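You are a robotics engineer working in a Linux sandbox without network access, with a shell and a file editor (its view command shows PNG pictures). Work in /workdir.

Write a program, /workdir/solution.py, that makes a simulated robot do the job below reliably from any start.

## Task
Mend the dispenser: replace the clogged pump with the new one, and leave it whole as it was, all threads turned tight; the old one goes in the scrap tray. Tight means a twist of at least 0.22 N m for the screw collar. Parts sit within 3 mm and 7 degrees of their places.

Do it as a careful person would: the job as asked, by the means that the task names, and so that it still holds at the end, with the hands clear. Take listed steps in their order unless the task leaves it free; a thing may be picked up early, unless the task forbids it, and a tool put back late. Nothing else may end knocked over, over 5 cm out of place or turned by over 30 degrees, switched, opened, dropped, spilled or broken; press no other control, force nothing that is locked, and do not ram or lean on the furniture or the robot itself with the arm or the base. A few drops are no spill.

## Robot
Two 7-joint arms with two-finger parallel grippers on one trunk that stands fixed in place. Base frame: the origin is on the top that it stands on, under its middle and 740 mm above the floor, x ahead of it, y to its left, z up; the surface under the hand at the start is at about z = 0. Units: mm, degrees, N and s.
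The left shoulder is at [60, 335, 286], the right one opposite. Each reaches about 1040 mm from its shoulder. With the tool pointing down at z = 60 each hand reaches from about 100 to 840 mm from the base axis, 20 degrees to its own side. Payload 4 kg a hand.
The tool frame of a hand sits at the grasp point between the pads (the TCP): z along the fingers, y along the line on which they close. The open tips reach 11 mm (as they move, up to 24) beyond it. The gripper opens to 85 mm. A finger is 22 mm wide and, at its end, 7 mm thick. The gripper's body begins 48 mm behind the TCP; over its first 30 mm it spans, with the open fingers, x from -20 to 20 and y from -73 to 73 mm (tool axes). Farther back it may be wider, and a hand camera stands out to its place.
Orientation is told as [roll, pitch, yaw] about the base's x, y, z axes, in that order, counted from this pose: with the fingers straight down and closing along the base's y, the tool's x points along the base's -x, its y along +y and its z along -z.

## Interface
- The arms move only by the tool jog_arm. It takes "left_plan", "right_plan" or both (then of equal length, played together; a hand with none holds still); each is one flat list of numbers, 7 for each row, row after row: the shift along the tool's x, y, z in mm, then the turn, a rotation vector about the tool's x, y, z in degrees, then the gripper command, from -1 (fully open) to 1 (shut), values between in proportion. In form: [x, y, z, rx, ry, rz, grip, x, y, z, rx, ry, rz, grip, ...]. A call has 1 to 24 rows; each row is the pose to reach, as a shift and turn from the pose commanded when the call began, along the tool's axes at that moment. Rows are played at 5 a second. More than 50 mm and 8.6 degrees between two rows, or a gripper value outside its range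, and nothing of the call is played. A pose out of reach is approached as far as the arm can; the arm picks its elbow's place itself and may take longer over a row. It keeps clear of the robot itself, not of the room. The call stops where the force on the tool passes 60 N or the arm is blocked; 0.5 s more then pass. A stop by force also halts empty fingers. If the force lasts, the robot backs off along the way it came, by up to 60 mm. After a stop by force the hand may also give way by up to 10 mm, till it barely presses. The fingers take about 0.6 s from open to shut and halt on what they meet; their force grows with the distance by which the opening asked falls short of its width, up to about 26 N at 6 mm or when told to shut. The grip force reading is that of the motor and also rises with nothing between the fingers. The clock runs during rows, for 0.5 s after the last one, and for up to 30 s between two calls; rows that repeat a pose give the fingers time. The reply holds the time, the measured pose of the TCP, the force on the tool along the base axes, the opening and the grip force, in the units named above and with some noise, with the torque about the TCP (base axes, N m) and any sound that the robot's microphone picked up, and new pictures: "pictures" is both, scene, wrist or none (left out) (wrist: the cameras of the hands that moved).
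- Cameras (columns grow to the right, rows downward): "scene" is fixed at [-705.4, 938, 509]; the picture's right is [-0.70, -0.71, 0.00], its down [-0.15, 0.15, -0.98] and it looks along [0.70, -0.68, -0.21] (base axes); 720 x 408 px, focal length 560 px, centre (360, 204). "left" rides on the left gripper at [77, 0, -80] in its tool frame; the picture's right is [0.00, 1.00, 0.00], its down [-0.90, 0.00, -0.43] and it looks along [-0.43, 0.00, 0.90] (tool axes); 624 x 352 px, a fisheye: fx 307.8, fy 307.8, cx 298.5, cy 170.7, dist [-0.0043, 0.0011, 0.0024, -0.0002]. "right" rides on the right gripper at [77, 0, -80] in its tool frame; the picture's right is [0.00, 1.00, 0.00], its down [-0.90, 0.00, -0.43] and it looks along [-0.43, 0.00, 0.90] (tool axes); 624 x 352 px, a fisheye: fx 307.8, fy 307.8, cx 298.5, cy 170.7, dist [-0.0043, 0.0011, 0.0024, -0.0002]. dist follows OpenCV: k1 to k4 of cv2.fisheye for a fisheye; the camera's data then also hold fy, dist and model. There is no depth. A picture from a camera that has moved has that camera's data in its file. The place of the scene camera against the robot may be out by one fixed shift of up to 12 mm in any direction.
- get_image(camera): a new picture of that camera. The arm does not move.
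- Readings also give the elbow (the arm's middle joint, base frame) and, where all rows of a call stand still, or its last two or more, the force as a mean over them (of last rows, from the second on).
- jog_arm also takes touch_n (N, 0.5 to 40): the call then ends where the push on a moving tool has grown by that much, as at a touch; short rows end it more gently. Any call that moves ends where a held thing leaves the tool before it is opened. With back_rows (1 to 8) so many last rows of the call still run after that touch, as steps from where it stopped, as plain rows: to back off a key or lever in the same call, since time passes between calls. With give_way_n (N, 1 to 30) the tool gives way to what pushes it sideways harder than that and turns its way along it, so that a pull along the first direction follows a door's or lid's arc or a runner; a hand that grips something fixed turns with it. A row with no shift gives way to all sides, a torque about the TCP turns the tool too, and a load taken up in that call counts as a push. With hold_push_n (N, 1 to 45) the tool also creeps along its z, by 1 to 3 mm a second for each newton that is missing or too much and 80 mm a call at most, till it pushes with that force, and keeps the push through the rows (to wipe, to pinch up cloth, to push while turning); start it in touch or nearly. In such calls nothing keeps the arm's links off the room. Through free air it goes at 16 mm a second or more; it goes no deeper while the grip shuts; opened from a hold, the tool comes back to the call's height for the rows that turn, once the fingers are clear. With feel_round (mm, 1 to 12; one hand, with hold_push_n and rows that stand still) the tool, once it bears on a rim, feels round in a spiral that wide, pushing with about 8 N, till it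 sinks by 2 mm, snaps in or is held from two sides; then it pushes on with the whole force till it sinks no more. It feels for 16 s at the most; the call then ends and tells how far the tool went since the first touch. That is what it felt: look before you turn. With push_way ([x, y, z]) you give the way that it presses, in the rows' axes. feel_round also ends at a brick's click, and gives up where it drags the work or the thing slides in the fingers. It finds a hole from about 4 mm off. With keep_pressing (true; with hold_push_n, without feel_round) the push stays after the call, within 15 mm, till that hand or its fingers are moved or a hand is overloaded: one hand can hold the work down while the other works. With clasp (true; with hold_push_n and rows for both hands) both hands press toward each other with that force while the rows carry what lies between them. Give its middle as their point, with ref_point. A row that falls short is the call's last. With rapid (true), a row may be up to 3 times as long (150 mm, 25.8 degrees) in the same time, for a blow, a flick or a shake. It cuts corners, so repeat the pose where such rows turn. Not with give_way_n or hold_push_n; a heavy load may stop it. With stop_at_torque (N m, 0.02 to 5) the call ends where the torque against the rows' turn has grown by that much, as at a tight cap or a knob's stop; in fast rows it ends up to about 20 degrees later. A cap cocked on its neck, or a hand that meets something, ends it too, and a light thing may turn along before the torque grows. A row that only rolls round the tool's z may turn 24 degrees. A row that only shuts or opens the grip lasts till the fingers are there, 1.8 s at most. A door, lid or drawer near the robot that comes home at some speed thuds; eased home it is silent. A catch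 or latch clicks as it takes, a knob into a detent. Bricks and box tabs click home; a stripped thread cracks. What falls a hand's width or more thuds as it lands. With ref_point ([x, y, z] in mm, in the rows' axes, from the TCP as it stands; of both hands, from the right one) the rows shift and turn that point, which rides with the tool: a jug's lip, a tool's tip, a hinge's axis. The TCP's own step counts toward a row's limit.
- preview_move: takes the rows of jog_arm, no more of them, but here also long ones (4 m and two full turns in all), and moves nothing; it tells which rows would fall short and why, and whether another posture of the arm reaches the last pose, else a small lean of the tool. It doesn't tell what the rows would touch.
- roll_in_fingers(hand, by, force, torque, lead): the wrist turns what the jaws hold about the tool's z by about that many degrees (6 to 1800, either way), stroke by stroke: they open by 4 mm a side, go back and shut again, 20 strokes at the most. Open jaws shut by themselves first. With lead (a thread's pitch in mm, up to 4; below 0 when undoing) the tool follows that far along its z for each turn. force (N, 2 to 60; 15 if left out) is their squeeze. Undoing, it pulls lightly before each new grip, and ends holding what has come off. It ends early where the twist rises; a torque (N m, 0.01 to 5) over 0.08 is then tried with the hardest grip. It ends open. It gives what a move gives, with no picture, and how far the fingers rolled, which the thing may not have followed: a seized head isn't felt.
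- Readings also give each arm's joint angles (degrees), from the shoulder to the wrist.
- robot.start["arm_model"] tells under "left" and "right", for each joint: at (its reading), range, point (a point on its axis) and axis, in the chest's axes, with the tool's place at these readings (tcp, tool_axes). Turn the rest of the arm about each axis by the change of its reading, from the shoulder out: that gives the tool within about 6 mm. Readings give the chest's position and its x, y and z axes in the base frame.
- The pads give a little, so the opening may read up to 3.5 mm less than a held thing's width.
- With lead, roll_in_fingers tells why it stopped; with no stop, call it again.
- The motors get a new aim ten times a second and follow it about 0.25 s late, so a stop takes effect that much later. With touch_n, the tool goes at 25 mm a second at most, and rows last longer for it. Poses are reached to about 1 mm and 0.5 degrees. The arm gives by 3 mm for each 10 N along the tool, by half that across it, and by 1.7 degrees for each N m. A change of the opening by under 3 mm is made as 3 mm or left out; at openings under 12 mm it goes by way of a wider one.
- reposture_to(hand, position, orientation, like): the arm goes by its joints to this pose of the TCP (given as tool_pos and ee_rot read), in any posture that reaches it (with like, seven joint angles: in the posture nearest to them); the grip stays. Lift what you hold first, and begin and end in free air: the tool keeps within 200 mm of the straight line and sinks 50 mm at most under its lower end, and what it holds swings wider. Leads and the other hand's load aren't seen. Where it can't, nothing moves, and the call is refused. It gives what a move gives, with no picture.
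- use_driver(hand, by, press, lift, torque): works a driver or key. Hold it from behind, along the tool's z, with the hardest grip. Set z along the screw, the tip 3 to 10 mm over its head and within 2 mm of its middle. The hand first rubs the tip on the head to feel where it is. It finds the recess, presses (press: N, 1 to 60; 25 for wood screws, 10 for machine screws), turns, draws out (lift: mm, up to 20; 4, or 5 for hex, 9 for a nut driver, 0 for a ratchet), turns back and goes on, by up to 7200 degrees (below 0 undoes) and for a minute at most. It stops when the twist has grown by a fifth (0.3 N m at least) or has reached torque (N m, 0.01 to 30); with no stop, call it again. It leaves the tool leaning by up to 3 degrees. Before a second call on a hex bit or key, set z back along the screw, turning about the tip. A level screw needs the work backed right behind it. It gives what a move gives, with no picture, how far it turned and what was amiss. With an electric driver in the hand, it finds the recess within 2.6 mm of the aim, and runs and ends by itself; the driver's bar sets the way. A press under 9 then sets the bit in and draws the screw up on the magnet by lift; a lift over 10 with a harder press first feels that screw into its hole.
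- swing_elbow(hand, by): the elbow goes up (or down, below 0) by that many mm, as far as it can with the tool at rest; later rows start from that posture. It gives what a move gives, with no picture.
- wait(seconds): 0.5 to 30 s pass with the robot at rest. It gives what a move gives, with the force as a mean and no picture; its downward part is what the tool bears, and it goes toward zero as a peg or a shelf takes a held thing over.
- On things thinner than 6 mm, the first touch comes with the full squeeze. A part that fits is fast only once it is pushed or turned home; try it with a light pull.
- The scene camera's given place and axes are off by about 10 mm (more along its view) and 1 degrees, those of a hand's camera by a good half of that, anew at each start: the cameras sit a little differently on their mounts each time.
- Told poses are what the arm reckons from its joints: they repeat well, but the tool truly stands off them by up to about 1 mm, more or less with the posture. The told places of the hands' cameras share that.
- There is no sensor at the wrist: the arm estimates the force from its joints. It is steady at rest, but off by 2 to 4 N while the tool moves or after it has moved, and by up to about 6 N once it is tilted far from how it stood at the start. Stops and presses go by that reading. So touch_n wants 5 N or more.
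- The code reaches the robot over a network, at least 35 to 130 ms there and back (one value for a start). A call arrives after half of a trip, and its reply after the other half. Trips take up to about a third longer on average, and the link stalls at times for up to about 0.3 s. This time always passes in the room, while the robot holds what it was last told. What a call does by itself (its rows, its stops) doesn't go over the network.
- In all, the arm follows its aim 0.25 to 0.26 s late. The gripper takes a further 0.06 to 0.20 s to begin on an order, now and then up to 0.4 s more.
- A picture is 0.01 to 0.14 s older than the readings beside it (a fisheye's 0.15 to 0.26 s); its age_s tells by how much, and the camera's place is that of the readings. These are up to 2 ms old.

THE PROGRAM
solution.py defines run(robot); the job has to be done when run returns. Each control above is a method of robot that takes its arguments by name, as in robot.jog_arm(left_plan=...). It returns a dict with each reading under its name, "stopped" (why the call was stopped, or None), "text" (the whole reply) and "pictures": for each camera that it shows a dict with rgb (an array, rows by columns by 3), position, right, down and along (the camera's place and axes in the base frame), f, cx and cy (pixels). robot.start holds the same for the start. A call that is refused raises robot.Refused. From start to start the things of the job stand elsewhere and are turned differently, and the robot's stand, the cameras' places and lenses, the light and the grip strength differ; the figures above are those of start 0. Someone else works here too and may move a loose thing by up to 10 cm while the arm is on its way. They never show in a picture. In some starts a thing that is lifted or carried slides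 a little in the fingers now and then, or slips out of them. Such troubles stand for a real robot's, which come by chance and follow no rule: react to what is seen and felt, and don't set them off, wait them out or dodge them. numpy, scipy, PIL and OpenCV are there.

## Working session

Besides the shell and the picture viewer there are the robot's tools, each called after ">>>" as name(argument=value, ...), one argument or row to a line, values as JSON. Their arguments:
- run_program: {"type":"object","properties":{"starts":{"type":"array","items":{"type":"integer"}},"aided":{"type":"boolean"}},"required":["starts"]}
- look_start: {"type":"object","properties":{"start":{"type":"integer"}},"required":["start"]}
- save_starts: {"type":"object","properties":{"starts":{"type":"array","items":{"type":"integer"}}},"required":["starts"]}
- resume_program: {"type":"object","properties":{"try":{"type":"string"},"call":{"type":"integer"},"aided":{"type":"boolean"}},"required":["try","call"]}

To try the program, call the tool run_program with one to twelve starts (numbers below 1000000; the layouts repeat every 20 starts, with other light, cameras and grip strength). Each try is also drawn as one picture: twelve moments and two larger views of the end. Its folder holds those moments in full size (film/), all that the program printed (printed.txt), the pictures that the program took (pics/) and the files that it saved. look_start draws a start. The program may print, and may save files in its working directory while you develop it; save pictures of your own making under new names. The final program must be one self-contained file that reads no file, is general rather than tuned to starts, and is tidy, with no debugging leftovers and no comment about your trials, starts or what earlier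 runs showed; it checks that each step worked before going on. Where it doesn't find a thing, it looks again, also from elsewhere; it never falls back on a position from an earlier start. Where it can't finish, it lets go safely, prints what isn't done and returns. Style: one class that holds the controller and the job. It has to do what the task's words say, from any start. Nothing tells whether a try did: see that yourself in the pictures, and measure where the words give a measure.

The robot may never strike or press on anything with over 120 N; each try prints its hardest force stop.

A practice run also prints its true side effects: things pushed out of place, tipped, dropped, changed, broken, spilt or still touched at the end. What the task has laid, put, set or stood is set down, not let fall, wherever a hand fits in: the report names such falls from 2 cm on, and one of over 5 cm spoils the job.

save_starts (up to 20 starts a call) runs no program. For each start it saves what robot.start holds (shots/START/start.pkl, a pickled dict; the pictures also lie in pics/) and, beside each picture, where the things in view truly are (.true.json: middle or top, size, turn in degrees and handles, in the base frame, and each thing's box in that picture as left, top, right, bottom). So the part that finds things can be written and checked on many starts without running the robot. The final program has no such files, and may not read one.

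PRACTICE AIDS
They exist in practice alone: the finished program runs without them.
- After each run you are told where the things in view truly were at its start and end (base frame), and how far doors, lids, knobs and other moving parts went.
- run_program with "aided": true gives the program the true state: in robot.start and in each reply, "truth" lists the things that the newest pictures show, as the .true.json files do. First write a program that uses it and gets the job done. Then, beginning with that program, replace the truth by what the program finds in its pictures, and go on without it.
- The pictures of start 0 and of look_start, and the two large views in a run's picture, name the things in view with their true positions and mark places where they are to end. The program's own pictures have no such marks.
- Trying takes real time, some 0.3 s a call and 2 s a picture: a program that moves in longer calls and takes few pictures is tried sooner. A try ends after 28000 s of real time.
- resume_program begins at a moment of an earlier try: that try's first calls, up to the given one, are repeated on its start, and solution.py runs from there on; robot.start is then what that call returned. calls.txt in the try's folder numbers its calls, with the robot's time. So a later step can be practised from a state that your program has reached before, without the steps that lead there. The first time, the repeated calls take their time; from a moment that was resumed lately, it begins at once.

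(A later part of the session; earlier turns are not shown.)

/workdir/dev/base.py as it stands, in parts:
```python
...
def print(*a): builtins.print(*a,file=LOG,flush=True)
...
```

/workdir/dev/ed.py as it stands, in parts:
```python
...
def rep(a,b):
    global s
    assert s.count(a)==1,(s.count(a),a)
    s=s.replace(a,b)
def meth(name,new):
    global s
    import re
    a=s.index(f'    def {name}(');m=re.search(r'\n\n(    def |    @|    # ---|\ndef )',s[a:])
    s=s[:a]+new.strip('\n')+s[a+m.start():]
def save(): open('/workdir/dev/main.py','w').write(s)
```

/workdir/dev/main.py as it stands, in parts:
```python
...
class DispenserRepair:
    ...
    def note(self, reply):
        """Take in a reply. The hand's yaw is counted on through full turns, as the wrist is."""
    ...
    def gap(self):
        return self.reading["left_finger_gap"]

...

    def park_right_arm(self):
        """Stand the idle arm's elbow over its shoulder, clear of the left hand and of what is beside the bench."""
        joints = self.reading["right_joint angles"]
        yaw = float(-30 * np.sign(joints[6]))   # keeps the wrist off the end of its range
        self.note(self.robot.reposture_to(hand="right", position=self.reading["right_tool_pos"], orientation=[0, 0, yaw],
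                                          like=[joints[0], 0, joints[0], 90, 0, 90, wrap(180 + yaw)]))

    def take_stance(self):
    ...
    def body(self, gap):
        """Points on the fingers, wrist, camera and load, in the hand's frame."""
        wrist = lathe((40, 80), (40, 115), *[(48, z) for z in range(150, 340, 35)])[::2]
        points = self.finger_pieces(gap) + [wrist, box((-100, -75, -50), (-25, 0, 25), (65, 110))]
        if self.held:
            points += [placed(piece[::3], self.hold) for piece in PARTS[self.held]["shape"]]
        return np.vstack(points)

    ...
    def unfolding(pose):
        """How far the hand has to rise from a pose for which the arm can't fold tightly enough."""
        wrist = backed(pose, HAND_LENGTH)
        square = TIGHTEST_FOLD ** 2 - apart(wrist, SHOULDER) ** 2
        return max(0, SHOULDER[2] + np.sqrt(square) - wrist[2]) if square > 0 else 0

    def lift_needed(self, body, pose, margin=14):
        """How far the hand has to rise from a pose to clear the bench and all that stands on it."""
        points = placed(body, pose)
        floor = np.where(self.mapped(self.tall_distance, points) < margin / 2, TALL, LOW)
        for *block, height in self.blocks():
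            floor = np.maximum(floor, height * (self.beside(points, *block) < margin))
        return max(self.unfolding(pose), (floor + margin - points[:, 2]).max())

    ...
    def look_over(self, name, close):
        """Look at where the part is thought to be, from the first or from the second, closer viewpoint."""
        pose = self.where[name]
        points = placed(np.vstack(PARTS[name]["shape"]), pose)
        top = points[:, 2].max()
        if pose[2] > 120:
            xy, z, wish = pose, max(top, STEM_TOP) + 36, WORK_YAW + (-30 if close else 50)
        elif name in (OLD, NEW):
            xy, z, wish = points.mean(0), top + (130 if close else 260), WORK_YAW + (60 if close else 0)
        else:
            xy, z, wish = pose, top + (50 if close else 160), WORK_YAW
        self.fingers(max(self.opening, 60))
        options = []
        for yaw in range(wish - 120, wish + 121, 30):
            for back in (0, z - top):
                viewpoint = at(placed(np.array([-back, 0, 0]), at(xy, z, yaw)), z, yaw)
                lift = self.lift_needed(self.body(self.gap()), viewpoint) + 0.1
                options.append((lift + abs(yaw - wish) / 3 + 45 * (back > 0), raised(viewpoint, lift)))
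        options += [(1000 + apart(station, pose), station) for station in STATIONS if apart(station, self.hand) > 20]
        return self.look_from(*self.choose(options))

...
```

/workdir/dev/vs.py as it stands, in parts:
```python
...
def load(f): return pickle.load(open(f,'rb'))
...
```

```bash
cd /workdir && sed -n 780,1161p dev/main.py
```

```text
        """Ways to take the part for its use or, if it has fallen over, to stand it up."""
        pose, part = self.where[name], PARTS[name]
        width = part["width"]
        axis = rotation(pose)[:, 2]
        heading = np.degrees(np.arctan2(axis[1], axis[0]))

        def pinch(point, *how):
            return self.pinch(placed(np.array(point), pose), *how)

        def every_half_turn(yaw):
            return [(yaw + 180 * k, (-1) ** k) for k in range(-2, 4) if YAWS[0] <= yaw + 180 * k <= YAWS[-1]]

        if tilt(pose) < 20 and name == OLD:
            return [Grasp(abs(yaw - SIDE_YAW) / 2, pinch((0, 0, 46), 10, width, yaw, 0, -85), width + 22, width)
                    for yaw in YAWS]
        if tilt(pose) < 20:
            yaws = [(yaw, abs(yaw - WORK_YAW) / 8) for yaw in YAWS]
            if name == HEAD:
                yaws = [(yaw + skew, abs(skew) / 2 + 20 * (1 - way)) for yaw, way in every_half_turn(pose[5])
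                        for skew in (0, -15, 15, -30, 30)]
            return [Grasp(cost, at(pose, pose[2] + part["grip"], yaw), width + 22, width) for yaw, cost in yaws]
        if name in (OLD, NEW):
            return [Grasp(15 * (1 - way), pinch((0, 0, 40), 10, width, yaw), width + 22, width)
                    for yaw, way in every_half_turn(heading)]
        if name == HEAD:
            senses = (-1, 1) if tilt(pose) > 160 else (-np.sign(wrap(pose[3])),)
            return [Grasp(12 - lean, pinch((33, 0, 23.3), 5, 7.5, yaw, -lean * sense * way), 24, 7.5, (55 * sense * way, 0))
                    for yaw, way in every_half_turn(pose[5]) for sense in senses for lean in (0, 12)]
        yaws = YAWS if tilt(pose) > 160 else [yaw for yaw, way in every_half_turn(heading) if way < 0 or name == SLEEVE]
        return [Grasp(2 * (26 - lean), pinch((0, 0, 9.5), 5, width, yaw, 0, -lean), width + 16, width, (0, 62))
                for yaw in yaws for lean in (8, 26)]

    def corner_grasps(self, name):
        """Any pinch that would fetch the part out of a corner, to be set down in the open as it lay."""
        pieces = [placed(piece, self.where[name]) for piece in PARTS[name]["shape"]]
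        skin = np.vstack([np.linspace(piece[:-RING], piece[RING:], 8).reshape(-1, 3) for piece in pieces])
        grasps = []
        for centre in [piece.mean(0) for piece in pieces]:
            spans = {}
            for yaw in YAWS[1::2]:
                points = (skin - centre) @ turn([0, 0, yaw])
                spans[yaw] = round(2 * np.abs(points[np.abs(points[:, 0]) < 14, 1]).max())
            width = min(spans.values())
            for (yaw, span), lean in product(spans.items(), (-30, 0, 30, 60)):
                if span < width + 12:
                    goal = self.pinch(centre, 6, span, yaw, 0, lean)
                    cost = 110 + 2 * (span - width) + abs(lean) / 4 + apart(centre, self.where[name]) / 2
                    grasps += [Grasp(cost + 5 * abs(shift), goal + at(turn([0, 0, yaw])[:, 0] * shift, 0), span + 10,
                                     width, (0, lean)) for shift in (0, -6, 6)]
        return grasps

    def pick(self, name):
        """Take a part that has just been found. One that has been moved meanwhile is found again, and one
        that has fallen is first fetched into the open and stood up."""
        for _ in range(8):
            grasps = self.grasps(name) + (self.corner_grasps(name) if self.where[name][2] < 120 else [])
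            options = [(cost + abs(goal[5] - WORK_YAW) / 8 + 80 * self.misses(goal), goal, *rest)
                       for cost, goal, *rest in grasps]
            goal, opening, width, set_down = self.choose(self.roomy(options, name), RUN_UP)
            self.fingers(opening)
            self.travel(backed(goal, RUN_UP))
            if not (self.reach_round(name, goal) and self.close_on(name, width)):
                self.missed.append(goal)
                self.fingers(opening)
                self.move(backed(self.hand, RUN_UP), 15)
            elif set_down:
                self.set_aside(*set_down)
            else:
                self.hold[1] = 0    # the pads centre what they close on
                return
            self.find(name)
        raise RuntimeError(f"the {name} could not be taken")

    def misses(self, goal):
        return sum(np.abs((goal - other) / [12, 12, 12, 8, 8, 25]).max() < 1 for other in self.missed)

    def reach_round(self, name, goal):
        """Bring the open fingers round the part; False if it isn't there or something is in the way."""
        before = self.where[name]
        if self.touch(goal, 5, 7) and not self.has_reached(goal, 4):
            return False
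        if before[2] > 120:
            return True
        pose, shown = self.fit_part(name, [self.last_view, self.look()], before)
        if shown < 0.45 or apart(pose, before) > 6:
            return False
        self.where[name] = pose
        goal = goal + np.r_[(pose - before)[:2], 0, 0, 0, 0]
        if apart(self.hand, goal) > 1:
            self.touch(goal)
        return True

    def close_on(self, name, width):
        self.fingers(0)
        if not -4.5 < self.gap() - width < 3:
            return False
        pose = self.where[name]
        self.held = name
        self.hold = np.r_[(pose[:3] - self.hand[:3]) @ rotation(self.hand),
                          Rotation.from_matrix(rotation(self.hand).T @ rotation(pose)).as_euler("xyz", degrees=True)]
        return True

    def release(self):
        self.where[self.held], self.held = self.carried(self.hand), None
        self.fingers(round(self.gap()) + 18)
        self.move(backed(self.hand, 50), 15)

    def resting(self, target, floor=0):
        """Hand pose that lays the held part on a floor, its middle at the target's place."""
        points = np.vstack(PARTS[self.held]["shape"])
        goal = self.carrying(target, (0, 0, (points[:, 2].min() + points[:, 2].max()) / 2))
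        return raised(goal, floor - placed(placed(points, self.hold), goal)[:, 2].min())

    def lay_down(self, goal, slack):
        """Lower the held part until it bears and let go; False if it bore more than slack too high."""
        self.travel(raised(goal, RUN_UP))
        if not self.touch(raised(goal, 8), 4) and not self.touch(raised(goal, -slack - 6)):
            return False
        if self.hand[2] > goal[2] + slack:
            return False
        self.release()
        return True

    def set_aside(self, roll=0, pitch=0):
        """Set the held part down near the middle of the widest free patch of the bench."""
        spots = GRID[::6, ::6].reshape(-1, 2)
        spots = spots[self.mapped(self.bench_margin, spots) > 45]
        costs = np.abs(apart(spots.T, self.clearing) - 45) + 0.1 * apart(spots.T, self.dispenser)
        yaws = YAWS[::2] if roll or pitch else (WORK_YAW, WORK_YAW + 90)
        goals = [self.resting(at((0, 0), 0, yaw, roll, pitch)) for yaw in yaws]
        taken = [pose for name, pose in self.where.items() if name != self.held]
        for _ in range(3):
            free = [k for k in np.argsort(costs) if all(apart(spots[k], other) > 75 for other in taken)][:100]
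            options = [(costs[k] + abs(goal[5] - WORK_YAW) / 6, goal + at(spots[k], 0), self.gap() + 18)
                       for k in free for goal in goals]
            goal, _ = self.choose(self.roomy(options))
            if self.lay_down(goal, 9):
                return
            taken.append(goal)
        raise RuntimeError(f"there is no free spot for the {self.held}")

    def hang(self, seat):
        """Lower the held pump into a hole until its flange bears, and let go."""
        axis = rotation(self.hold)[:, 2]
        if axis[2] > 0.9:
            goal = self.carrying(at(seat, seat[2], WORK_YAW))
        else:
            pitch = np.clip(-np.degrees(np.arctan2(axis[0], axis[2])), -88, 88)
            options = [(abs(wrap(yaw - SIDE_YAW - 180 * (pitch > 0))) / 2, self.carrying(at(seat, seat[2], yaw, 0, pitch)))
                       for yaw in YAWS]
            goal, = self.choose(options)
        across = rotation(goal)[:, 1]
        along = np.cross(across, [0, 0, 1])
        self.travel(raised(goal, 140))
        # A pump that has swivelled in the fingers meets the rim: its tip is then tried a little aside.
        for a, b in ((0, 0), (9, 0), (-9, 0), (0, 8), (0, -8), (18, 0), (-18, 0)):
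            aside = goal + at(a * along + b * across, 0)
            self.move(raised(aside, 140), 15)
            self.settle(raised(aside, 140))
            if not self.touch(raised(aside, 85), 4, 6):
                break
            self.move(raised(aside, 140), 15)
        else:
            raise RuntimeError("the pump's tube doesn't find the hole")
        for force in (6, 10, 15):
            if not self.touch(raised(goal, 10), 4, force):
                break
        self.touch(raised(goal, -8))
        if self.hand[2] > goal[2] + 15:
            raise RuntimeError("the pump doesn't go down")
        self.release()

    def lay_hand_on_collar(self):
        """Open fingers round the collar, as deep as the stem lets the palm come; returns that pose."""
        palm = at(self.where[COLLAR], STEM_TOP - 48, WORK_YAW)
        self.fingers(58)
        self.travel(raised(palm, 25))
        self.settle(raised(palm, 25))
        for _ in range(2):
            if self.touch(raised(palm, -5)) and abs(self.hand[2] - palm[2]) < 3:
                return at(palm, self.hand[2], WORK_YAW)
        raise RuntimeError("the pump's stem isn't at its height")

    def unscrew(self):
        """Turn the collar off its thread and leave it lying loose on the neck."""
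        for _ in range(3):
            palm = self.lay_hand_on_collar()
            reply = self.robot.roll_in_fingers(hand="left", by=-1080, force=25, lead=-THREAD_PITCH)
            self.note(reply)
            self.opening = 0 if self.gap() < 49 else round(self.gap())
            if "come off" in reply["text"] and self.gap() > 42:
                break
        else:
            raise RuntimeError("the collar doesn't come off")
        self.touch(at(palm, palm[2] - 2, self.hand[5]), 1)
        self.fingers(58)
        self.move(raised(self.hand, 15), 10)
        self.where[COLLAR] = at(palm, PARTS[COLLAR]["seat"] + THREAD_LENGTH)

    def nip_up(self, grip):
        """Turn the collar on in small steps; returns the twist that it bore just before the fingers let go."""
        self.move(grip)
        self.fingers(0)
        slack = self.twist()
        for step in range(1, 15):
            self.jog([grip - [0, 0, 0, 0, 0, 1.5 * step]])
            if self.twist() - slack > 1.4 * TIGHT:
                break
        loaded = self.twist()
        self.fingers(58)
        return loaded - self.twist()

    # ---------------------------------------------------------------- the job

    def survey(self):
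        self.park_right_arm()
        self.take_stance()
        views = [self.look_from(station) for station in STATIONS]
        rough = self.search(self.spot_dispenser, views, "dispenser")
        close_views = [self.look_from(at(rough, 290, WORK_YAW + yaw)) for yaw in (-80, 0, 80)]
        dispenser = self.measure_dispenser(rough, close_views + views[1:3])
        views += close_views
        self.stand = self.search(self.spot_stand, views, NEW)
        self.tray = self.search(self.spot_tray, views, "scrap tray")
        self.dispenser = dispenser
        self.where = {name: raised(dispenser, part["seat"]) for name, part in PARTS.items()}
        self.where[NEW] = raised(self.stand, STAND_TOP)
        self.chart_bench(views)

    def take_off(self, name):
        if not self.held:
            if not self.on_dispenser(self.find(name)):
                return
            if name == COLLAR:
                self.unscrew()
            self.pick(name)
            grip = self.hand
            if self.slide(raised(grip, 8), 3) or self.reading["left_wrist_force"][2] < -7:
                self.slide(grip, 2)
                self.release()
                raise RuntimeError(f"the {name} doesn't lift off")
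        self.set_aside()

    def scrapped(self):
        pose = self.find(OLD)
        if pose[2] > TRAY[2]:
            return False
        view = self.look_from(*self.choose([(apart(station, self.tray), station) for station in STATIONS]))
        self.tray = self.search(self.spot_tray, [view], "scrap tray")
        return self.beside(placed(np.vstack(PUMP), pose), self.tray, *TRAY[:2]).max() < 5

    def scrap_old_pump(self):
        if not self.held:
            fallen, self.fallen = self.fallen, None
            if self.scrapped() and fallen != OLD:
                return
            self.pick(OLD)
        goals = [self.resting(at(self.tray, 0, self.tray[5] + 180 * k), TRAY_FLOOR) for k in range(3)]
        goal, _ = self.choose(self.roomy([(goal[5] / 20 - goal[0] / 4, goal, 30) for goal in goals]), RUN_UP)
        if not self.lay_down(goal, 18) or not self.scrapped():
            raise RuntimeError("the clogged pump doesn't lie in the tray")

    def insert_new_pump(self):
        if not self.held:
            if self.on_dispenser(self.find(NEW)):
                return
            self.pick(NEW)
        self.hang(raised(self.dispenser, PARTS[NEW]["seat"]))
        if not self.seated(NEW):
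            raise RuntimeError("the new pump doesn't sit in the neck")

    def seated(self, name):
        pose = self.find(name)
        turned = abs(wrap(pose[5] - self.dispenser[5])) if name == HEAD else 0
        return self.on_dispenser(pose) and abs(pose[2] - PARTS[name]["seat"]) < 2.5 and turned < 2.5

    def put_on_stem(self, name, height):
        """Pass the part over the stem and guide it down to this height."""
        if not self.held:
            self.pick(name)
        yaw = WORK_YAW
        if name == HEAD:
            yaw = 120 + wrap(self.dispenser[5] - self.hold[5] - 120)
        goal = self.carrying(at(self.where[NEW], height, yaw))
        rim = STEM_TOP - height
        if not self.on_dispenser(self.carried(self.hand)) or self.hand[2] > goal[2] + rim - 5:
            self.travel(raised(goal, rim + 14))
            self.move(raised(goal, rim + 7), 5)
            self.settle(raised(goal, rim + 7))
            if self.touch(raised(goal, rim - 8)):
                for feel in ({}, {}, dict(feel_round=4)):
                    if self.hand[2] > goal[2] + rim - 4.5:
                        self.stay(5, hold_push_n=8, **feel)
                goal = at(self.hand, goal[2], yaw)
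        for force in (6, 10):
            if self.hand[2] > goal[2] + 12:
                self.touch(raised(goal, 10), 3, force)
        if self.hand[2] > goal[2] + 14:
            self.set_aside()
            raise RuntimeError(f"the {name} doesn't go onto the stem")
        self.touch(raised(goal, -6), force=5 if name == COLLAR else 7)
        self.release()

    def screw_on_collar(self):
        if self.held or not self.on_dispenser(self.find(COLLAR)) or self.where[COLLAR][2] > 155:
            self.put_on_stem(COLLAR, PARTS[COLLAR]["seat"] + THREAD_LENGTH)
            if not self.on_dispenser(self.find(COLLAR)):
                raise RuntimeError("the collar isn't on the neck")
        grip = raised(self.lay_hand_on_collar(), 0.4)
        for _ in range(20):
            self.move(raised(grip, 0.6))
            self.fingers(0)
            stiff = self.gap() > 42 and self.slide(grip - [0, 0, 0, 0, 0, 118], 1, 5, stop_at_torque=TIGHT)
            self.fingers(58)
            if stiff and self.nip_up(grip) > TIGHT:
                break
        else:
            raise RuntimeError("the collar doesn't come tight")
        if not self.seated(COLLAR):
            self.unscrew()
            raise RuntimeError("the collar binds before it is down")

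    def refit(self, name):
        if not self.held:
            if not self.on_dispenser(self.where[name]):
                self.find(NEW)
            if self.seated(name):
                return
        self.put_on_stem(name, PARTS[name]["seat"])
        if not self.seated(name):
            raise RuntimeError(f"the {name} doesn't sit as it did")

    def attempt(self, step, *arguments):
        """Each step looks at how things stand, so one that went wrong is simply begun again."""
        for tried in range(TRIES):
            try:
                if tried:
                    self.take_stance()
                return step(*arguments)
            except (RuntimeError, self.robot.Refused) as trouble:
                if tried == TRIES - 1:
                    raise
                print(f"Trying again: {trouble}.")

    def let_go(self):
        """Put down what is still held: where it belongs or, failing that, on whatever is below the hand."""
        try:
            if self.held == NEW:
                self.hang(raised(self.stand, STAND_TOP))
            elif self.held:
                self.set_aside()
        finally:
            if self.held:
                self.touch(np.r_[self.hand[:2], 0, self.hand[3:]], 4, 7)
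                self.release()

    def run(self):
        steps = [("find the dispenser, the new pump and the scrap tray", self.survey),
                 ("take off the pump head", self.take_off, HEAD),
                 ("take off the stroke sleeve", self.take_off, SLEEVE),
                 ("take off the screw collar", self.take_off, COLLAR),
                 ("lay the clogged pump in the scrap tray", self.scrap_old_pump),
                 ("put in the new pump", self.insert_new_pump),
                 ("screw the collar tight", self.screw_on_collar),
                 ("put the stroke sleeve back", self.refit, SLEEVE),
                 ("put the pump head back", self.refit, HEAD)]
        try:
            while steps:
                self.attempt(*steps[0][1:])
                steps.pop(0)
            print("The dispenser is mended.")
        except (RuntimeError, self.robot.Refused) as trouble:
            print(f"Stopped: {trouble}. Not done: {'; '.join(step[0] for step in steps)}.")
        for step in (self.let_go, self.take_stance):
            try:
                step()
            except (RuntimeError, self.robot.Refused) as trouble:
                print(f"While clearing the hand: {trouble}.")


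def run(robot):
    DispenserRepair(robot).run()
```

```bash
cd /workdir && ls runs | tail -30 && cat dev/wrap.py && cat dev/mk.sh && cat dev/drop.py && ls shots | head -30
```

```text
018_start0
018_start12
018_start13
018_start19
018_start2
018_start3
018_start4
018_start9
019_start20
019_start21
019_start22
019_start23
019_start24
019_start25
019_start26
019_start27
019_start28
019_start29
019_start30
019_start31
020_start32
020_start33
020_start34
020_start35
020_start36
020_start37
020_start38
020_start39
020_start40
020_start41


# ======================= dev wrapper
import pickle, time, traceback
np.set_printoptions(precision=1,suppress=True,linewidth=200)
LOG=open('log.txt','w')
def log(*a): print(*a,file=LOG,flush=True)
class Spy:
    def __init__(s,r): s.r=r; s.start=r.start; s.Refused=r.Refused; s.n=0; s.k=0; s.last={k:v for k,v in r.start.items() if k!='pictures'}
    def __getattr__(s,name):
        def f(**kw):
            s.n+=1
            if s.n>BUDGET: raise SystemExit('call budget')
            try: r=getattr(s.r,name)(**kw)
            except s.Refused as e: log('   REFUSED',name,e); raise
            if name=='get_image':
                s.k+=1; pickle.dump((r['pictures'][kw['camera']],s.last,r.get('truth')),open(f'v{s.k:03d}.pkl','wb')); log(f'   #{s.n} pic v{s.k:03d}',[(t['name'],t['centre'],t['yaw'],t['tilt']) for t in r.get('truth',[]) if t['name'] in PARTS] or ''); return r
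            if name=='preview_move': log(f'   #{s.n} preview',r['text'][:400].replace('\n',' / ')); return r
            s.last={**s.last,**{k:v for k,v in r.items() if k!='pictures'}}
            if name=='wait': return r
            if 'right_plan' in kw or kw.get('hand')=='right': log(f'   #{s.n} right',r['right_ee_rot'],r['right_joint angles'],r['right_elbow']); return r
            ex=[l for l in r['text'].split('\n') if not l.startswith(('time_s','left_','right_','chest','head pan','left joints allow','right joints allow','pictures','stopped in'))]
            log(f'   #{s.n}',r['time_s'],name[:5],{k:v for k,v in kw.items() if k not in('left_plan','hand')} or '',r['left_tool_pos'],r['left_ee_rot'],'F',r['left_wrist_force'],'Tz',r['left_ft_torque'][2],'gap',r['left_finger_gap'],r['left_grip_force'],'q',[int(q) for q in r['left_joint angles']],(r['stopped'] or '')[11:90],ex or '')
            return r
        return f
def traced(name):
    f=getattr(DispenserRepair,name)
    def g(self,*a,**k):
        show=[x for x in a if isinstance(x,(str,np.ndarray,float,int))]
        if name in STEP:
            log('==',name,show,'call',self.robot.n,'t',self.reading['time_s'])
            pickle.dump({k:v for k,v in vars(self).items() if k not in('robot','reading','last_view')},open(f'state{self.robot.n}.pkl','wb'))
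        t=time.process_time()
        try: r=f(self,*a,**k)
        except RuntimeError as e:
            if name in STEP: log('!!',name,e)
            raise
        if name not in STEP: log(' -',name,show,'->',r,*(['hold',self.hold] if name=='close_on' else ['mount',self.mount] if name=='measure_dispenser' else []),'cpu %.1f'%(time.process_time()-t))
        return r
    setattr(DispenserRepair,name,g)
STEP=['survey','take_off','scrap_old_pump','insert_new_pump','screw_on_collar','refit','let_go']
for n in STEP+['fit_part','recognise','find','choose','close_on','nip_up','measure_dispenser','spot_dispenser','spot_stand','spot_tray','lay_down','seated','reach_round']: traced(n)
BUDGET=800
def run(robot):
    try: main(Spy(robot))
    except SystemExit as e: print(e)
    except Exception: print(traceback.format_exc()[-900:])
def main(robot): DispenserRepair(robot).run()
cd /workdir; cat dev/main.py dev/wrap.py "$@" > solution.py; python3 -m py_compile solution.py

# ---- test only: open the fingers once or twice while carrying
def main(robot):
    rng=np.random.default_rng(int(robot.start['pictures']['left']['rgb'][::7,::7].sum()))
    plan={}
    for name,nth,length in [CASES[k] for k in rng.choice(len(CASES),NDROP,replace=False)]: plan[name,nth]=rng.uniform(.1,.95)*length
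    print('drops',plan)
    st=dict(n={},d=0)
    jog,close=DispenserRepair.jog,DispenserRepair.close_on
    def close_on(self,name,w):
        st['n'][name]=1+self.on_dispenser(self.where[NEW]);st['d']=0
        return close(self,name,w)
    def jog2(self,poses,**o):
        key=(self.held,st['n'].get(self.held))
        if key in plan:
            last=self.hand
            for k,p in enumerate(poses):
                st['d']+=np.linalg.norm(p[:3]-last[:3])+np.abs(p[3:5]-last[3:5]).max();last=p
                if st['d']>plan[key]:
                    del plan[key]
                    if jog(self,poses[:k+1],**o): return 'stop'
                    log('!! TEST DROP',self.held,self.hand)
                    self.fingers(round(self.gap())+7);self.fingers(0);self.lose()
        return jog(self,poses,**o)
    DispenserRepair.jog,DispenserRepair.close_on=jog2,close_on
    DispenserRepair(robot).run()
CASES=[(HEAD,1,400),(SLEEVE,1,420),(COLLAR,1,450),(OLD,1,650),(NEW,1,370),(COLLAR,2,430),(SLEEVE,2,420),(HEAD,2,380)]
NDROP=2
0
1
10
11
12
13
14
15
16
17
18
19
2
3
4
5
6
7
8
9
```

```bash
cd /workdir && for d in runs/019_start2[0-9] runs/019_start3[01] runs/020_start*; do echo $d $(grep -m1 -i "reposture" $d/printed.txt | cut -c1-260); done
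```

```text
runs/019_start20
runs/019_start21
runs/019_start22
runs/019_start23
runs/019_start24
runs/019_start25
runs/019_start26
runs/019_start27
runs/019_start28
runs/019_start29
runs/019_start30
runs/019_start31
runs/020_start32
runs/020_start33
runs/020_start34
runs/020_start35
runs/020_start36
runs/020_start37
runs/020_start38
runs/020_start39
runs/020_start40
runs/020_start41
```

```bash
cd /workdir && for d in runs/019_start2[0-9] runs/019_start3[01] runs/020_start*; do echo $d $(grep -m2 " right " $d/log.txt | cut -c1-200); done; python3 - <<'E'
import pickle,numpy as np
for s in range(20):
    st=pickle.load(open(f'shots/{s}/start.pkl','rb'))
    print(s,st['right_tool_pos'],st['right_joint angles'],st['right_elbow'])
print(st['arm_model']['right'])
E
```

```text
runs/019_start20 #1 right [0.2, -0.1, 24.2] [-106.6, -8.4, -91.7, 89.9, -8.6, 89.9, -140.9] [68.1, -262.0, 700.8] #2 right [0.2, -0.1, 24.3] [-128.6, -1.9, -121.8, 90.2, -1.9, 88.8, -149.0] [60.0, -305.1, 706.0]
runs/019_start21 #1 right [0.0, -0.1, 23.8] [-106.2, -9.2, -90.3, 89.9, -9.3, 90.0, -140.3] [69.0, -256.1, 699.9] #2 right [0.1, -0.1, 23.9] [-117.4, -3.2, -109.2, 90.0, -3.1, 88.9, -147.9] [61.1, -297.1, 705.9]
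runs/019_start22 #1 right [0.2, -0.1, 24.5] [-107.6, -9.4, -90.4, 84.5, -9.6, 95.4, -139.2] [71.1, -255.0, 700.0] #2 right [0.1, -0.1, 24.3] [-113.8, -4.5, -103.4, 84.6, -4.5, 94.4, -145.8] [63.9, -289.1, 705.1]
runs/019_start23 #1 right [0.0, -0.1, 24.2] [-116.6, -32.9, -66.8, 90.0, -30.9, 102.3, -109.5] [155.9, -116.8, 635.9] #2 right [-0.1, -0.1, 24.0] [-106.0, -8.2, -91.5, 89.9, -8.2, 89.8, -141.4] [67.1, -263.0, 701.0]
runs/019_start24 #1 right [0.1, 0.1, 24.0] [-106.8, -9.8, -90.1, 89.7, -9.8, 90.3, -139.3] [70.8, -252.0, 698.9] #2 right [0.1, 0.0, 23.9] [-110.0, -5.8, -98.5, 89.7, -5.8, 89.5, -144.6] [64.9, -280.0, 703.8]
runs/019_start25
runs/019_start26 #1 right [0.1, 0.0, 24.2] [-108.8, -6.3, -96.6, 89.8, -6.4, 89.5, -143.6] [64.9, -276.0, 702.9] #2 right [0.1, 0.0, 24.0] [-108.7, -6.3, -96.5, 89.9, -6.4, 89.5, -143.8] [64.9, -276.0, 702.9]
runs/019_start27 #1 right [0.1, -0.1, 24.1] [-106.1, -9.0, -90.4, 89.9, -9.2, 90.0, -140.2] [68.9, -257.0, 699.9] #2 right [0.1, -0.1, 24.0] [-117.5, -3.2, -109.4, 90.0, -3.1, 89.0, -147.9] [61.0, -298.1, 705.9]
runs/019_start28 #1 right [0.2, 0.0, 24.0] [-106.3, -9.8, -89.5, 89.8, -9.9, 90.4, -139.2] [71.1, -252.0, 698.9] #2 right [0.2, 0.0, 23.9] [-114.0, -3.9, -104.8, 89.8, -4.0, 89.2, -146.9] [62.0, -293.0, 705.1]
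runs/019_start29
runs/019_start30 #1 right [0.1, -0.1, 23.9] [-106.2, -9.1, -90.4, 89.8, -9.2, 90.1, -140.4] [69.2, -257.2, 700.1] #2 right [0.1, -0.1, 23.9] [-115.7, -3.5, -107.2, 89.9, -3.5, 89.0, -147.5] [61.0, -295.9, 704.9]
runs/019_start31 #1 right [0.2, -0.2, 24.1] [-117.2, -33.6, -66.3, 90.0, -31.6, 103.0, -108.7] [159.9, -114.0, 633.0] #2 right [0.2, -0.2, 23.9] [-105.8, -11.0, -87.5, 89.9, -11.3, 90.6, -137.8] [73.1, -243.9, 697.9]
runs/020_start32 #1 right [-0.2, -0.1, -29.7] [79.1, -6.8, 73.0, 93.0, 6.8, 89.1, 144.0] [61.0, -374.9, 704.0]
runs/020_start33 #1 right [0.2, 0.1, 30.1] [-108.7, -7.5, -94.9, 89.7, -7.5, 89.9, -136.1] [68.1, -268.0, 701.9]
runs/020_start34 #1 right [0.1, 0.2, 30.1] [-121.3, -3.0, -113.2, 89.8, -2.7, 89.1, -141.8] [62.0, -299.1, 705.9]
runs/020_start35 #1 right [-0.2, -0.1, -30.0] [72.4, -4.8, 69.1, 92.8, 4.6, 88.9, 146.5] [60.1, -360.9, 706.0]
runs/020_start36 #1 right [0.0, 0.1, 30.0] [-108.2, -6.4, -95.8, 87.1, -6.3, 92.3, -137.9] [65.1, -276.1, 703.0]
runs/020_start37 #1 right [0.0, 0.0, 29.9] [-108.9, -6.8, -95.5, 84.7, -6.8, 94.6, -137.3] [66.1, -272.9, 703.0]
runs/020_start38 #1 right [-0.2, 0.0, -29.8] [79.7, -6.8, 73.8, 93.0, 6.7, 89.0, 144.0] [62.1, -375.0, 703.8]
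runs/020_start39 #1 right [-0.2, 0.2, 30.0] [-118.2, -3.2, -110.4, 89.9, -2.7, 89.0, -142.1] [62.0, -296.9, 705.8]
runs/020_start40 #1 right [0.1, 0.1, 30.1] [-108.9, -6.8, -95.7, 84.9, -6.8, 94.5, -137.2] [66.1, -273.0, 703.0]
runs/020_start41 #1 right [0.1, 0.0, 30.0] [-108.3, -7.1, -95.2, 89.7, -7.1, 89.8, -136.9] [66.8, -271.0, 703.0]
0 [373.2, -335.3, 390.0] [-123.0, -41.3, -59.5, 90.0, -37.1, 109.5, -123.2] [205.8, -89.2, 598.0]
1 [373.4, -335.3, 390.0] [78.2, -6.4, 73.0, 92.9, 6.1, 89.0, 174.6] [61.1, -371.9, 705.0]
2 [373.2, -335.8, 394.7] [-106.1, -10.9, -87.7, 89.0, -10.9, 91.4, -161.9] [73.1, -244.8, 697.9]
3 [374.0, -334.8, 390.1] [90.9, 10.8, 108.6, 92.9, -10.3, 90.5, -162.2] [72.0, -245.0, 698.1]
4 [373.7, -335.2, 391.3] [78.1, -6.3, 72.9, 92.7, 6.0, 89.1, 174.6] [60.9, -372.0, 704.9]
5 [373.9, -335.2, 390.8] [-106.1, -12.8, -85.4, 89.8, -12.8, 91.2, -159.4] [76.9, -231.0, 695.0]
6 [373.1, -334.9, 390.4] [75.1, -5.7, 70.6, 92.9, 5.4, 88.9, 175.3] [60.0, -367.1, 705.2]
7 [373.7, -335.0, 390.2] [-122.9, -41.2, -59.6, 90.1, -37.1, 109.5, -123.1] [206.0, -89.0, 598.8]
8 [373.6, -335.2, 390.0] [89.1, -12.2, 76.3, 93.0, 11.8, 90.0, 166.9] [69.0, -412.8, 697.9]
9 [373.7, -335.3, 390.4] [-106.2, -12.8, -85.5, 89.8, -12.8, 91.2, -159.5] [77.0, -231.0, 695.0]
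10 [373.5, -335.3, 390.2] [-106.0, -11.8, -86.7, 89.8, -11.8, 90.9, -160.8] [75.2, -238.1, 696.0]
11 [372.6, -335.5, 390.7] [78.3, -6.8, 72.7, 92.9, 6.3, 89.2, 174.1] [60.9, -374.9, 704.0]
12 [373.3, -335.1, 390.2] [80.7, -7.4, 74.2, 92.9, 7.1, 89.1, 173.2] [61.9, -379.0, 703.9]
13 [373.8, -335.2, 390.6] [-107.1, -16.8, -81.0, 89.8, -16.6, 92.7, -154.3] [87.0, -205.0, 686.9]
14 [373.5, -335.3, 390.2] [77.5, -6.2, 72.5, 92.9, 5.9, 89.0, 174.8] [61.0, -371.1, 705.0]
15 [373.9, -335.1, 390.4] [-106.4, -14.4, -83.6, 89.8, -14.4, 91.7, -157.3] [80.8, -221.2, 692.1]
16 [373.6, -335.3, 390.4] [-106.1, -13.4, -84.6, 89.8, -13.4, 91.3, -158.7] [78.0, -227.0, 694.2]
17 [373.3, -335.2, 390.5] [75.1, -5.7, 70.7, 92.9, 5.4, 88.9, 175.3] [59.9, -367.0, 705.0]
18 [374.0, -335.5, 390.1] [-106.9, -15.4, -82.8, 89.8, -15.2, 92.1, -156.1] [84.0, -214.0, 690.0]
19 [373.5, -335.5, 390.2] [-106.2, -13.2, -85.0, 89.9, -13.1, 91.3, -159.0] [78.0, -228.8, 694.0]
{'at': [-106.22, -13.16, -85.05, 89.86, -13.08, 91.29, -159.04], 'range': [[-175.0, 175.0], [-126.0, 126.0], [-175.0, 175.0], [2.0, 145.0], [-175.0, 175.0], [-117.0, 117.0], [-175.0, 175.0]], 'point': [[60.0, -330.0, -128.3], [54.8, -328.5, 0.0], [62.1, -280.7, 204.9], [77.7, -228.9, 408.3], [274.5, -297.9, 411.4], [373.4, -335.7, 413.8], [373.4, -335.6, 246.3]], 'axis': [[0.0, 0.0, 1.0], [0.9602, -0.2793, 0.0], [-0.0636, -0.2186, -0.9737], [0.3539, 0.9074, -0.2268], [-0.9333, 0.3585, -0.022], [0.3586, 0.9335, -0.0006], [0.0008, 0.0003, 1.0]], 'slides': [False, False, False, False, False, False, False], 'tcp': [373.3, -335.6, 104.3], 'tool_axes': [[-1.0, 0.001, 0.0008], [0.001, 1.0, -0.0003], [-0.0008, -0.0003, -1.0]]}
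```

```bash
cd /workdir && cat dev/ed.py && python3 - <<'E'
exec(open('dev/ed.py').read())
rep("for centre in [piece.mean(0) for piece in pieces]:","for centre in [piece.mean(0) for piece in pieces if np.ptp(piece, axis=0).max() > 18]:")
rep("lift = self.lift_needed(self.body(self.gap()), viewpoint) + 0.1","lift = self.lift_needed(self.body(self.gap()), viewpoint)")
save()
E
grep -n "unfolding" dev/main.py; grep -n "preview" runs/019_start31/log.txt | sed -n 14,24p | cut -c1-330
```

```text
s=open('/workdir/dev/main.py').read()
def rep(a,b):
    global s
    assert s.count(a)==1,(s.count(a),a)
    s=s.replace(a,b)
def meth(name,new):
    global s
    import re
    a=s.index(f'    def {name}(');m=re.search(r'\n\n(    def |    @|    # ---|\ndef )',s[a:])
    s=s[:a]+new.strip('\n')+s[a+m.start():]
def save(): open('/workdir/dev/main.py','w').write(s)
310:            if len(refused) < 40 and not alike and not self.unfolding(goal):
394:    def unfolding(pose):
406:        return max(self.unfolding(pose), (floor + margin - points[:, 2]).max())
151:   #113 preview every row is in reach
162:   #117 preview every row is in reach
172:   #124 preview left hand would fall short: row 7 (row 7: the arm would meet the other arm; short by 14.0 mm and 12.0 degrees; another posture of the arm reaches the last pose)
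173:   #125 preview left hand would fall short: row 6, 7, 8 (row 6: the arm would meet the robot's body; short by 80.0 mm and 44.0 degrees; another posture of the arm reaches the last pose)
174:   #126 preview left hand would fall short: row 4, 5 (row 4: the arm would meet the other arm; short by 56.0 mm and 6.0 degrees; another posture of the arm reaches the last pose)
177:   #127 preview left hand would fall short: row 7 (row 7: the arm would meet the other arm; short by 14.0 mm and 12.0 degrees; another posture of the arm reaches the last pose)
178:   #128 preview left hand would fall short: row 6, 7, 8 (row 6: the arm would meet the robot's body; short by 80.0 mm and 44.0 degrees; another posture of the arm reaches the last pose)
179:   #129 preview left hand would fall short: row 4, 5 (row 4: the arm would meet the other arm; short by 56.0 mm and 6.0 degrees; another posture of the arm reaches the last pose)
182:   #130 preview left hand would fall short: row 7 (row 7: the arm would meet the other arm; short by 14.0 mm and 12.0 degrees; another posture of the arm reaches the last pose)
183:   #131 preview left hand would fall short: row 6, 7, 8 (row 6: the arm would meet the robot's body; short by 80.0 mm and 44.0 degrees; another posture of the arm reaches the last pose)
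184:   #132 preview left hand would fall short: row 4, 5 (row 4: the arm would meet the other arm; short by 56.0 mm and 6.0 degrees; another posture of the arm reaches the last pose)
```

```bash
cd /workdir && grep -n "ptp\|+ 0.1$" dev/main.py; python3 - <<'E'
exec(open('dev/ed.py').read())
rep("not alike and not self.unfolding(goal):","not alike and self.unfolding(goal) < 1:")
save()
E
cat > solution.py <<'E'
import numpy as np
def run(robot):
    s=robot.start
    def show(t,r): print(t,r['time_s'],r['right_tool_pos'],r['right_ee_rot'],r['right_joint angles'],r['right_elbow'],r.get('stopped'))
    show('start',s)
    j=s['right_joint angles']
    yaw=float(-30*np.sign(j[6]))
    r=robot.reposture_to(hand='right',position=s['right_tool_pos'],orientation=[0,0,yaw],like=[j[0],0,j[0],90,0,90,(180+yaw+180)%360-180]); show('rep',r)
    r=robot.swing_elbow(hand='right',by=30); show('swing',r)
    r=robot.reposture_to(hand='right',position=s['right_tool_pos'],orientation=[0,0,yaw],like=[0,0,0,90,0,90,(180+yaw+180)%360-180]); show('rep0',r)
E
```

```text
817:        for centre in [piece.mean(0) for piece in pieces if np.ptp(piece, axis=0).max() > 18]:
```

>>> run_program(
  starts=[31,8,3,33],
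  aided=true,
)

```text
start 31: the program ran to its end; ended at 10 s after 3 calls; force stops 0; side effects: none; picture: runs/021_start31/film.png
truly, at the start (base frame, mm): new pump middle [194.0, 305.0, 116.0], turned -90.0 degrees; stroke sleeve middle [154.0, 105.0, 173.0], turned -90.0 degrees; pump head middle [127.0, 105.0, 218.0], turned -90.0 degrees; screw collar middle [154.0, 105.0, 146.0], turned -90.0 degrees; clogged pump middle [154.0, 105.0, 123.0], turned -90.0 degrees; scrap tray top [134.0, -195.0, 4.0], turned -90.0 degrees; leaflet middle [393.0, -165.0, 133.0], turned -90.0 degrees
truly, at the end (base frame, mm): new pump middle [194.0, 305.0, 116.0], turned -90.0 degrees; stroke sleeve middle [154.0, 105.0, 173.0], turned -90.0 degrees; pump head middle [127.0, 105.0, 218.0], turned -90.0 degrees; screw collar middle [154.0, 105.0, 146.0], turned -90.0 degrees; clogged pump middle [154.0, 105.0, 123.0], turned -90.0 degrees; scrap tray top [134.0, -195.0, 4.0], turned -90.0 degrees; leaflet middle [393.0, -165.0, 133.0], turned -90.0 degrees
start 0.0 [373.7, -334.9, 390.3] [0.0, -0.1, 0.0] [-125.6, -44.4, -56.6, 90.1, -39.3, 112.6, -119.1] [226.9, -82.9, 582.8] None
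rep 3.3 [373.3, -335.3, 389.8] [0.1, 0.1, 30.0] [-120.3, -3.0, -112.3, 89.9, -2.8, 89.0, -142.1] [61.9, -299.0, 706.0] None
swing 4.1 [373.5, -335.4, 389.7] [0.1, 0.1, 29.9] [-120.3, -3.0, -112.3, 90.0, -2.8, 89.0, -142.1] [62.1, -297.8, 705.9] None
rep0 10.2 [373.2, -335.3, 389.9] [-0.1, -0.1, 29.9] [-31.7, 0.6, -30.7, 90.8, 0.4, 88.5, -149.1] [58.1, -336.2, 706.9] None

start 8: the program ran to its end; ended at 8 s after 3 calls; force stops 0; side effects: none; picture: runs/021_start8/film.png
truly, at the start (base frame, mm): new pump middle [194.0, 305.0, 116.0], turned -90.0 degrees; stroke sleeve middle [154.0, 105.0, 173.0], turned -90.0 degrees; pump head middle [127.0, 105.0, 218.0], turned -90.0 degrees; screw collar middle [154.0, 105.0, 146.0], turned -90.0 degrees; clogged pump middle [154.0, 105.0, 123.0], turned -90.0 degrees; scrap tray top [134.0, -195.0, 4.0], turned -90.0 degrees; leaflet middle [393.0, -165.0, 133.0], turned -90.0 degrees
truly, at the end (base frame, mm): new pump middle [194.0, 305.0, 116.0], turned -90.0 degrees; stroke sleeve middle [154.0, 105.0, 173.0], turned -90.0 degrees; pump head middle [127.0, 105.0, 218.0], turned -90.0 degrees; screw collar middle [154.0, 105.0, 146.0], turned -90.0 degrees; clogged pump middle [154.0, 105.0, 123.0], turned -90.0 degrees; scrap tray top [134.0, -195.0, 4.0], turned -90.0 degrees; leaflet middle [393.0, -165.0, 133.0], turned -90.0 degrees
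start 0.0 [373.6, -335.2, 390.0] [0.0, 0.1, 0.0] [89.1, -12.2, 76.3, 93.0, 11.8, 90.0, 166.9] [69.0, -412.8, 697.9] None
rep 2.4 [373.6, -334.7, 389.6] [-0.2, 0.0, -30.0] [92.2, -14.3, 76.3, 93.0, 14.0, 90.6, 133.8] [73.9, -427.9, 695.0] None
swing 3.5 [373.6, -334.8, 389.6] [-0.2, 0.0, -30.0] [87.0, -10.5, 76.2, 93.0, 10.3, 89.6, 138.9] [65.9, -400.8, 700.9] None
rep0 8.1 [373.6, -335.2, 390.2] [-0.2, 0.0, -30.0] [12.9, -0.4, 13.8, 91.7, 0.3, 88.8, 151.0] [59.9, -335.9, 707.1] None

start 3: the program ran to its end; ended at 10 s after 3 calls; force stops 0; side effects: none; picture: runs/021_start3/film.png
truly, at the start (base frame, mm): new pump middle [194.0, 305.0, 116.0], turned -90.0 degrees; stroke sleeve middle [154.0, 105.0, 173.0], turned -90.0 degrees; pump head middle [127.0, 105.0, 218.0], turned -90.0 degrees; screw collar middle [154.0, 105.0, 146.0], turned -90.0 degrees; clogged pump middle [154.0, 105.0, 123.0], turned -90.0 degrees; scrap tray top [134.0, -195.0, 4.0], turned -90.0 degrees; leaflet middle [385.0, -182.0, 133.0], turned -89.0 degrees
truly, at the end (base frame, mm): new pump middle [194.0, 305.0, 116.0], turned -90.0 degrees; stroke sleeve middle [154.0, 105.0, 173.0], turned -90.0 degrees; pump head middle [127.0, 105.0, 218.0], turned -90.0 degrees; screw collar middle [154.0, 105.0, 146.0], turned -90.0 degrees; clogged pump middle [154.0, 105.0, 123.0], turned -90.0 degrees; scrap tray top [134.0, -195.0, 4.0], turned -90.0 degrees; leaflet middle [385.0, -182.0, 133.0], turned -89.0 degrees
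start 0.0 [374.0, -334.8, 390.1] [0.1, -0.1, -0.1] [90.9, 10.8, 108.6, 92.9, -10.3, 90.5, -162.2] [72.0, -245.0, 698.1] None
rep 2.2 [374.0, -334.6, 389.8] [0.2, -0.1, 29.8] [94.0, 8.8, 109.1, 93.0, -8.5, 90.0, -134.9] [69.0, -259.0, 701.1] None
swing 3.7 [373.7, -334.8, 390.0] [0.1, -0.1, 30.1] [112.1, 3.6, 120.7, 92.8, -3.2, 89.0, -141.2] [61.9, -295.1, 705.0] None
rep0 9.8 [374.2, -334.6, 389.9] [-0.1, 0.1, 30.1] [25.9, -0.8, 26.6, 92.0, 0.5, 88.7, -149.2] [60.0, -336.9, 707.0] None

start 33: the program ran to its end; ended at 8 s after 3 calls; force stops 0; side effects: none; picture: runs/021_start33/film.png
truly, at the start (base frame, mm): new pump middle [194.0, 305.0, 116.0], turned -90.0 degrees; stroke sleeve middle [154.0, 105.0, 173.0], turned -90.0 degrees; pump head middle [127.0, 105.0, 218.0], turned -90.0 degrees; screw collar middle [154.0, 105.0, 146.0], turned -90.0 degrees; clogged pump middle [154.0, 105.0, 123.0], turned -90.0 degrees; scrap tray top [134.0, -195.0, 4.0], turned -90.0 degrees; leaflet middle [393.0, -165.0, 133.0], turned -90.0 degrees
truly, at the end (base frame, mm): new pump middle [194.0, 305.0, 116.0], turned -90.0 degrees; stroke sleeve middle [154.0, 105.0, 173.0], turned -90.0 degrees; pump head middle [127.0, 105.0, 218.0], turned -90.0 degrees; screw collar middle [154.0, 105.0, 146.0], turned -90.0 degrees; clogged pump middle [154.0, 105.0, 123.0], turned -90.0 degrees; scrap tray top [134.0, -195.0, 4.0], turned -90.0 degrees; leaflet middle [393.0, -165.0, 133.0], turned -90.0 degrees
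start 0.0 [373.7, -335.4, 390.5] [-0.1, 0.0, 0.1] [-106.2, -13.9, -84.1, 89.8, -13.8, 91.5, -158.0] [79.0, -224.0, 693.0] None
rep 1.8 [373.4, -335.7, 390.7] [0.2, 0.1, 30.2] [-108.1, -7.2, -94.8, 89.7, -7.2, 89.8, -136.5] [67.1, -270.0, 702.9] None
swing 2.7 [373.5, -335.8, 390.7] [0.1, 0.1, 30.1] [-108.1, -7.2, -94.8, 89.7, -7.2, 89.8, -136.6] [67.2, -269.9, 702.0] None
rep0 8.2 [373.7, -335.8, 390.4] [-0.1, -0.2, 29.9] [-27.5, 0.5, -26.2, 90.8, 0.2, 88.5, -148.8] [58.0, -335.9, 707.0] None
```

```bash
cd /workdir && python3 - <<'E'
exec(open('dev/ed.py').read())
meth('park_right_arm','''
    def park_right_arm(self):
        """Stand the idle arm's elbow over its shoulder, clear of the left hand and of what is beside the bench."""
        side = 1 if self.reading["right_joint angles"][6] > 0 else -1    # the wrist turns off the end of its range
        self.note(self.robot.reposture_to(hand="right", position=self.reading["right_tool_pos"],
                                          orientation=[0, 0, -30 * side], like=[0, 0, 0, 90, 0, 90, 150 * side]))
''')
save()
E
sh dev/mk.sh
```

```text
(no output)
```

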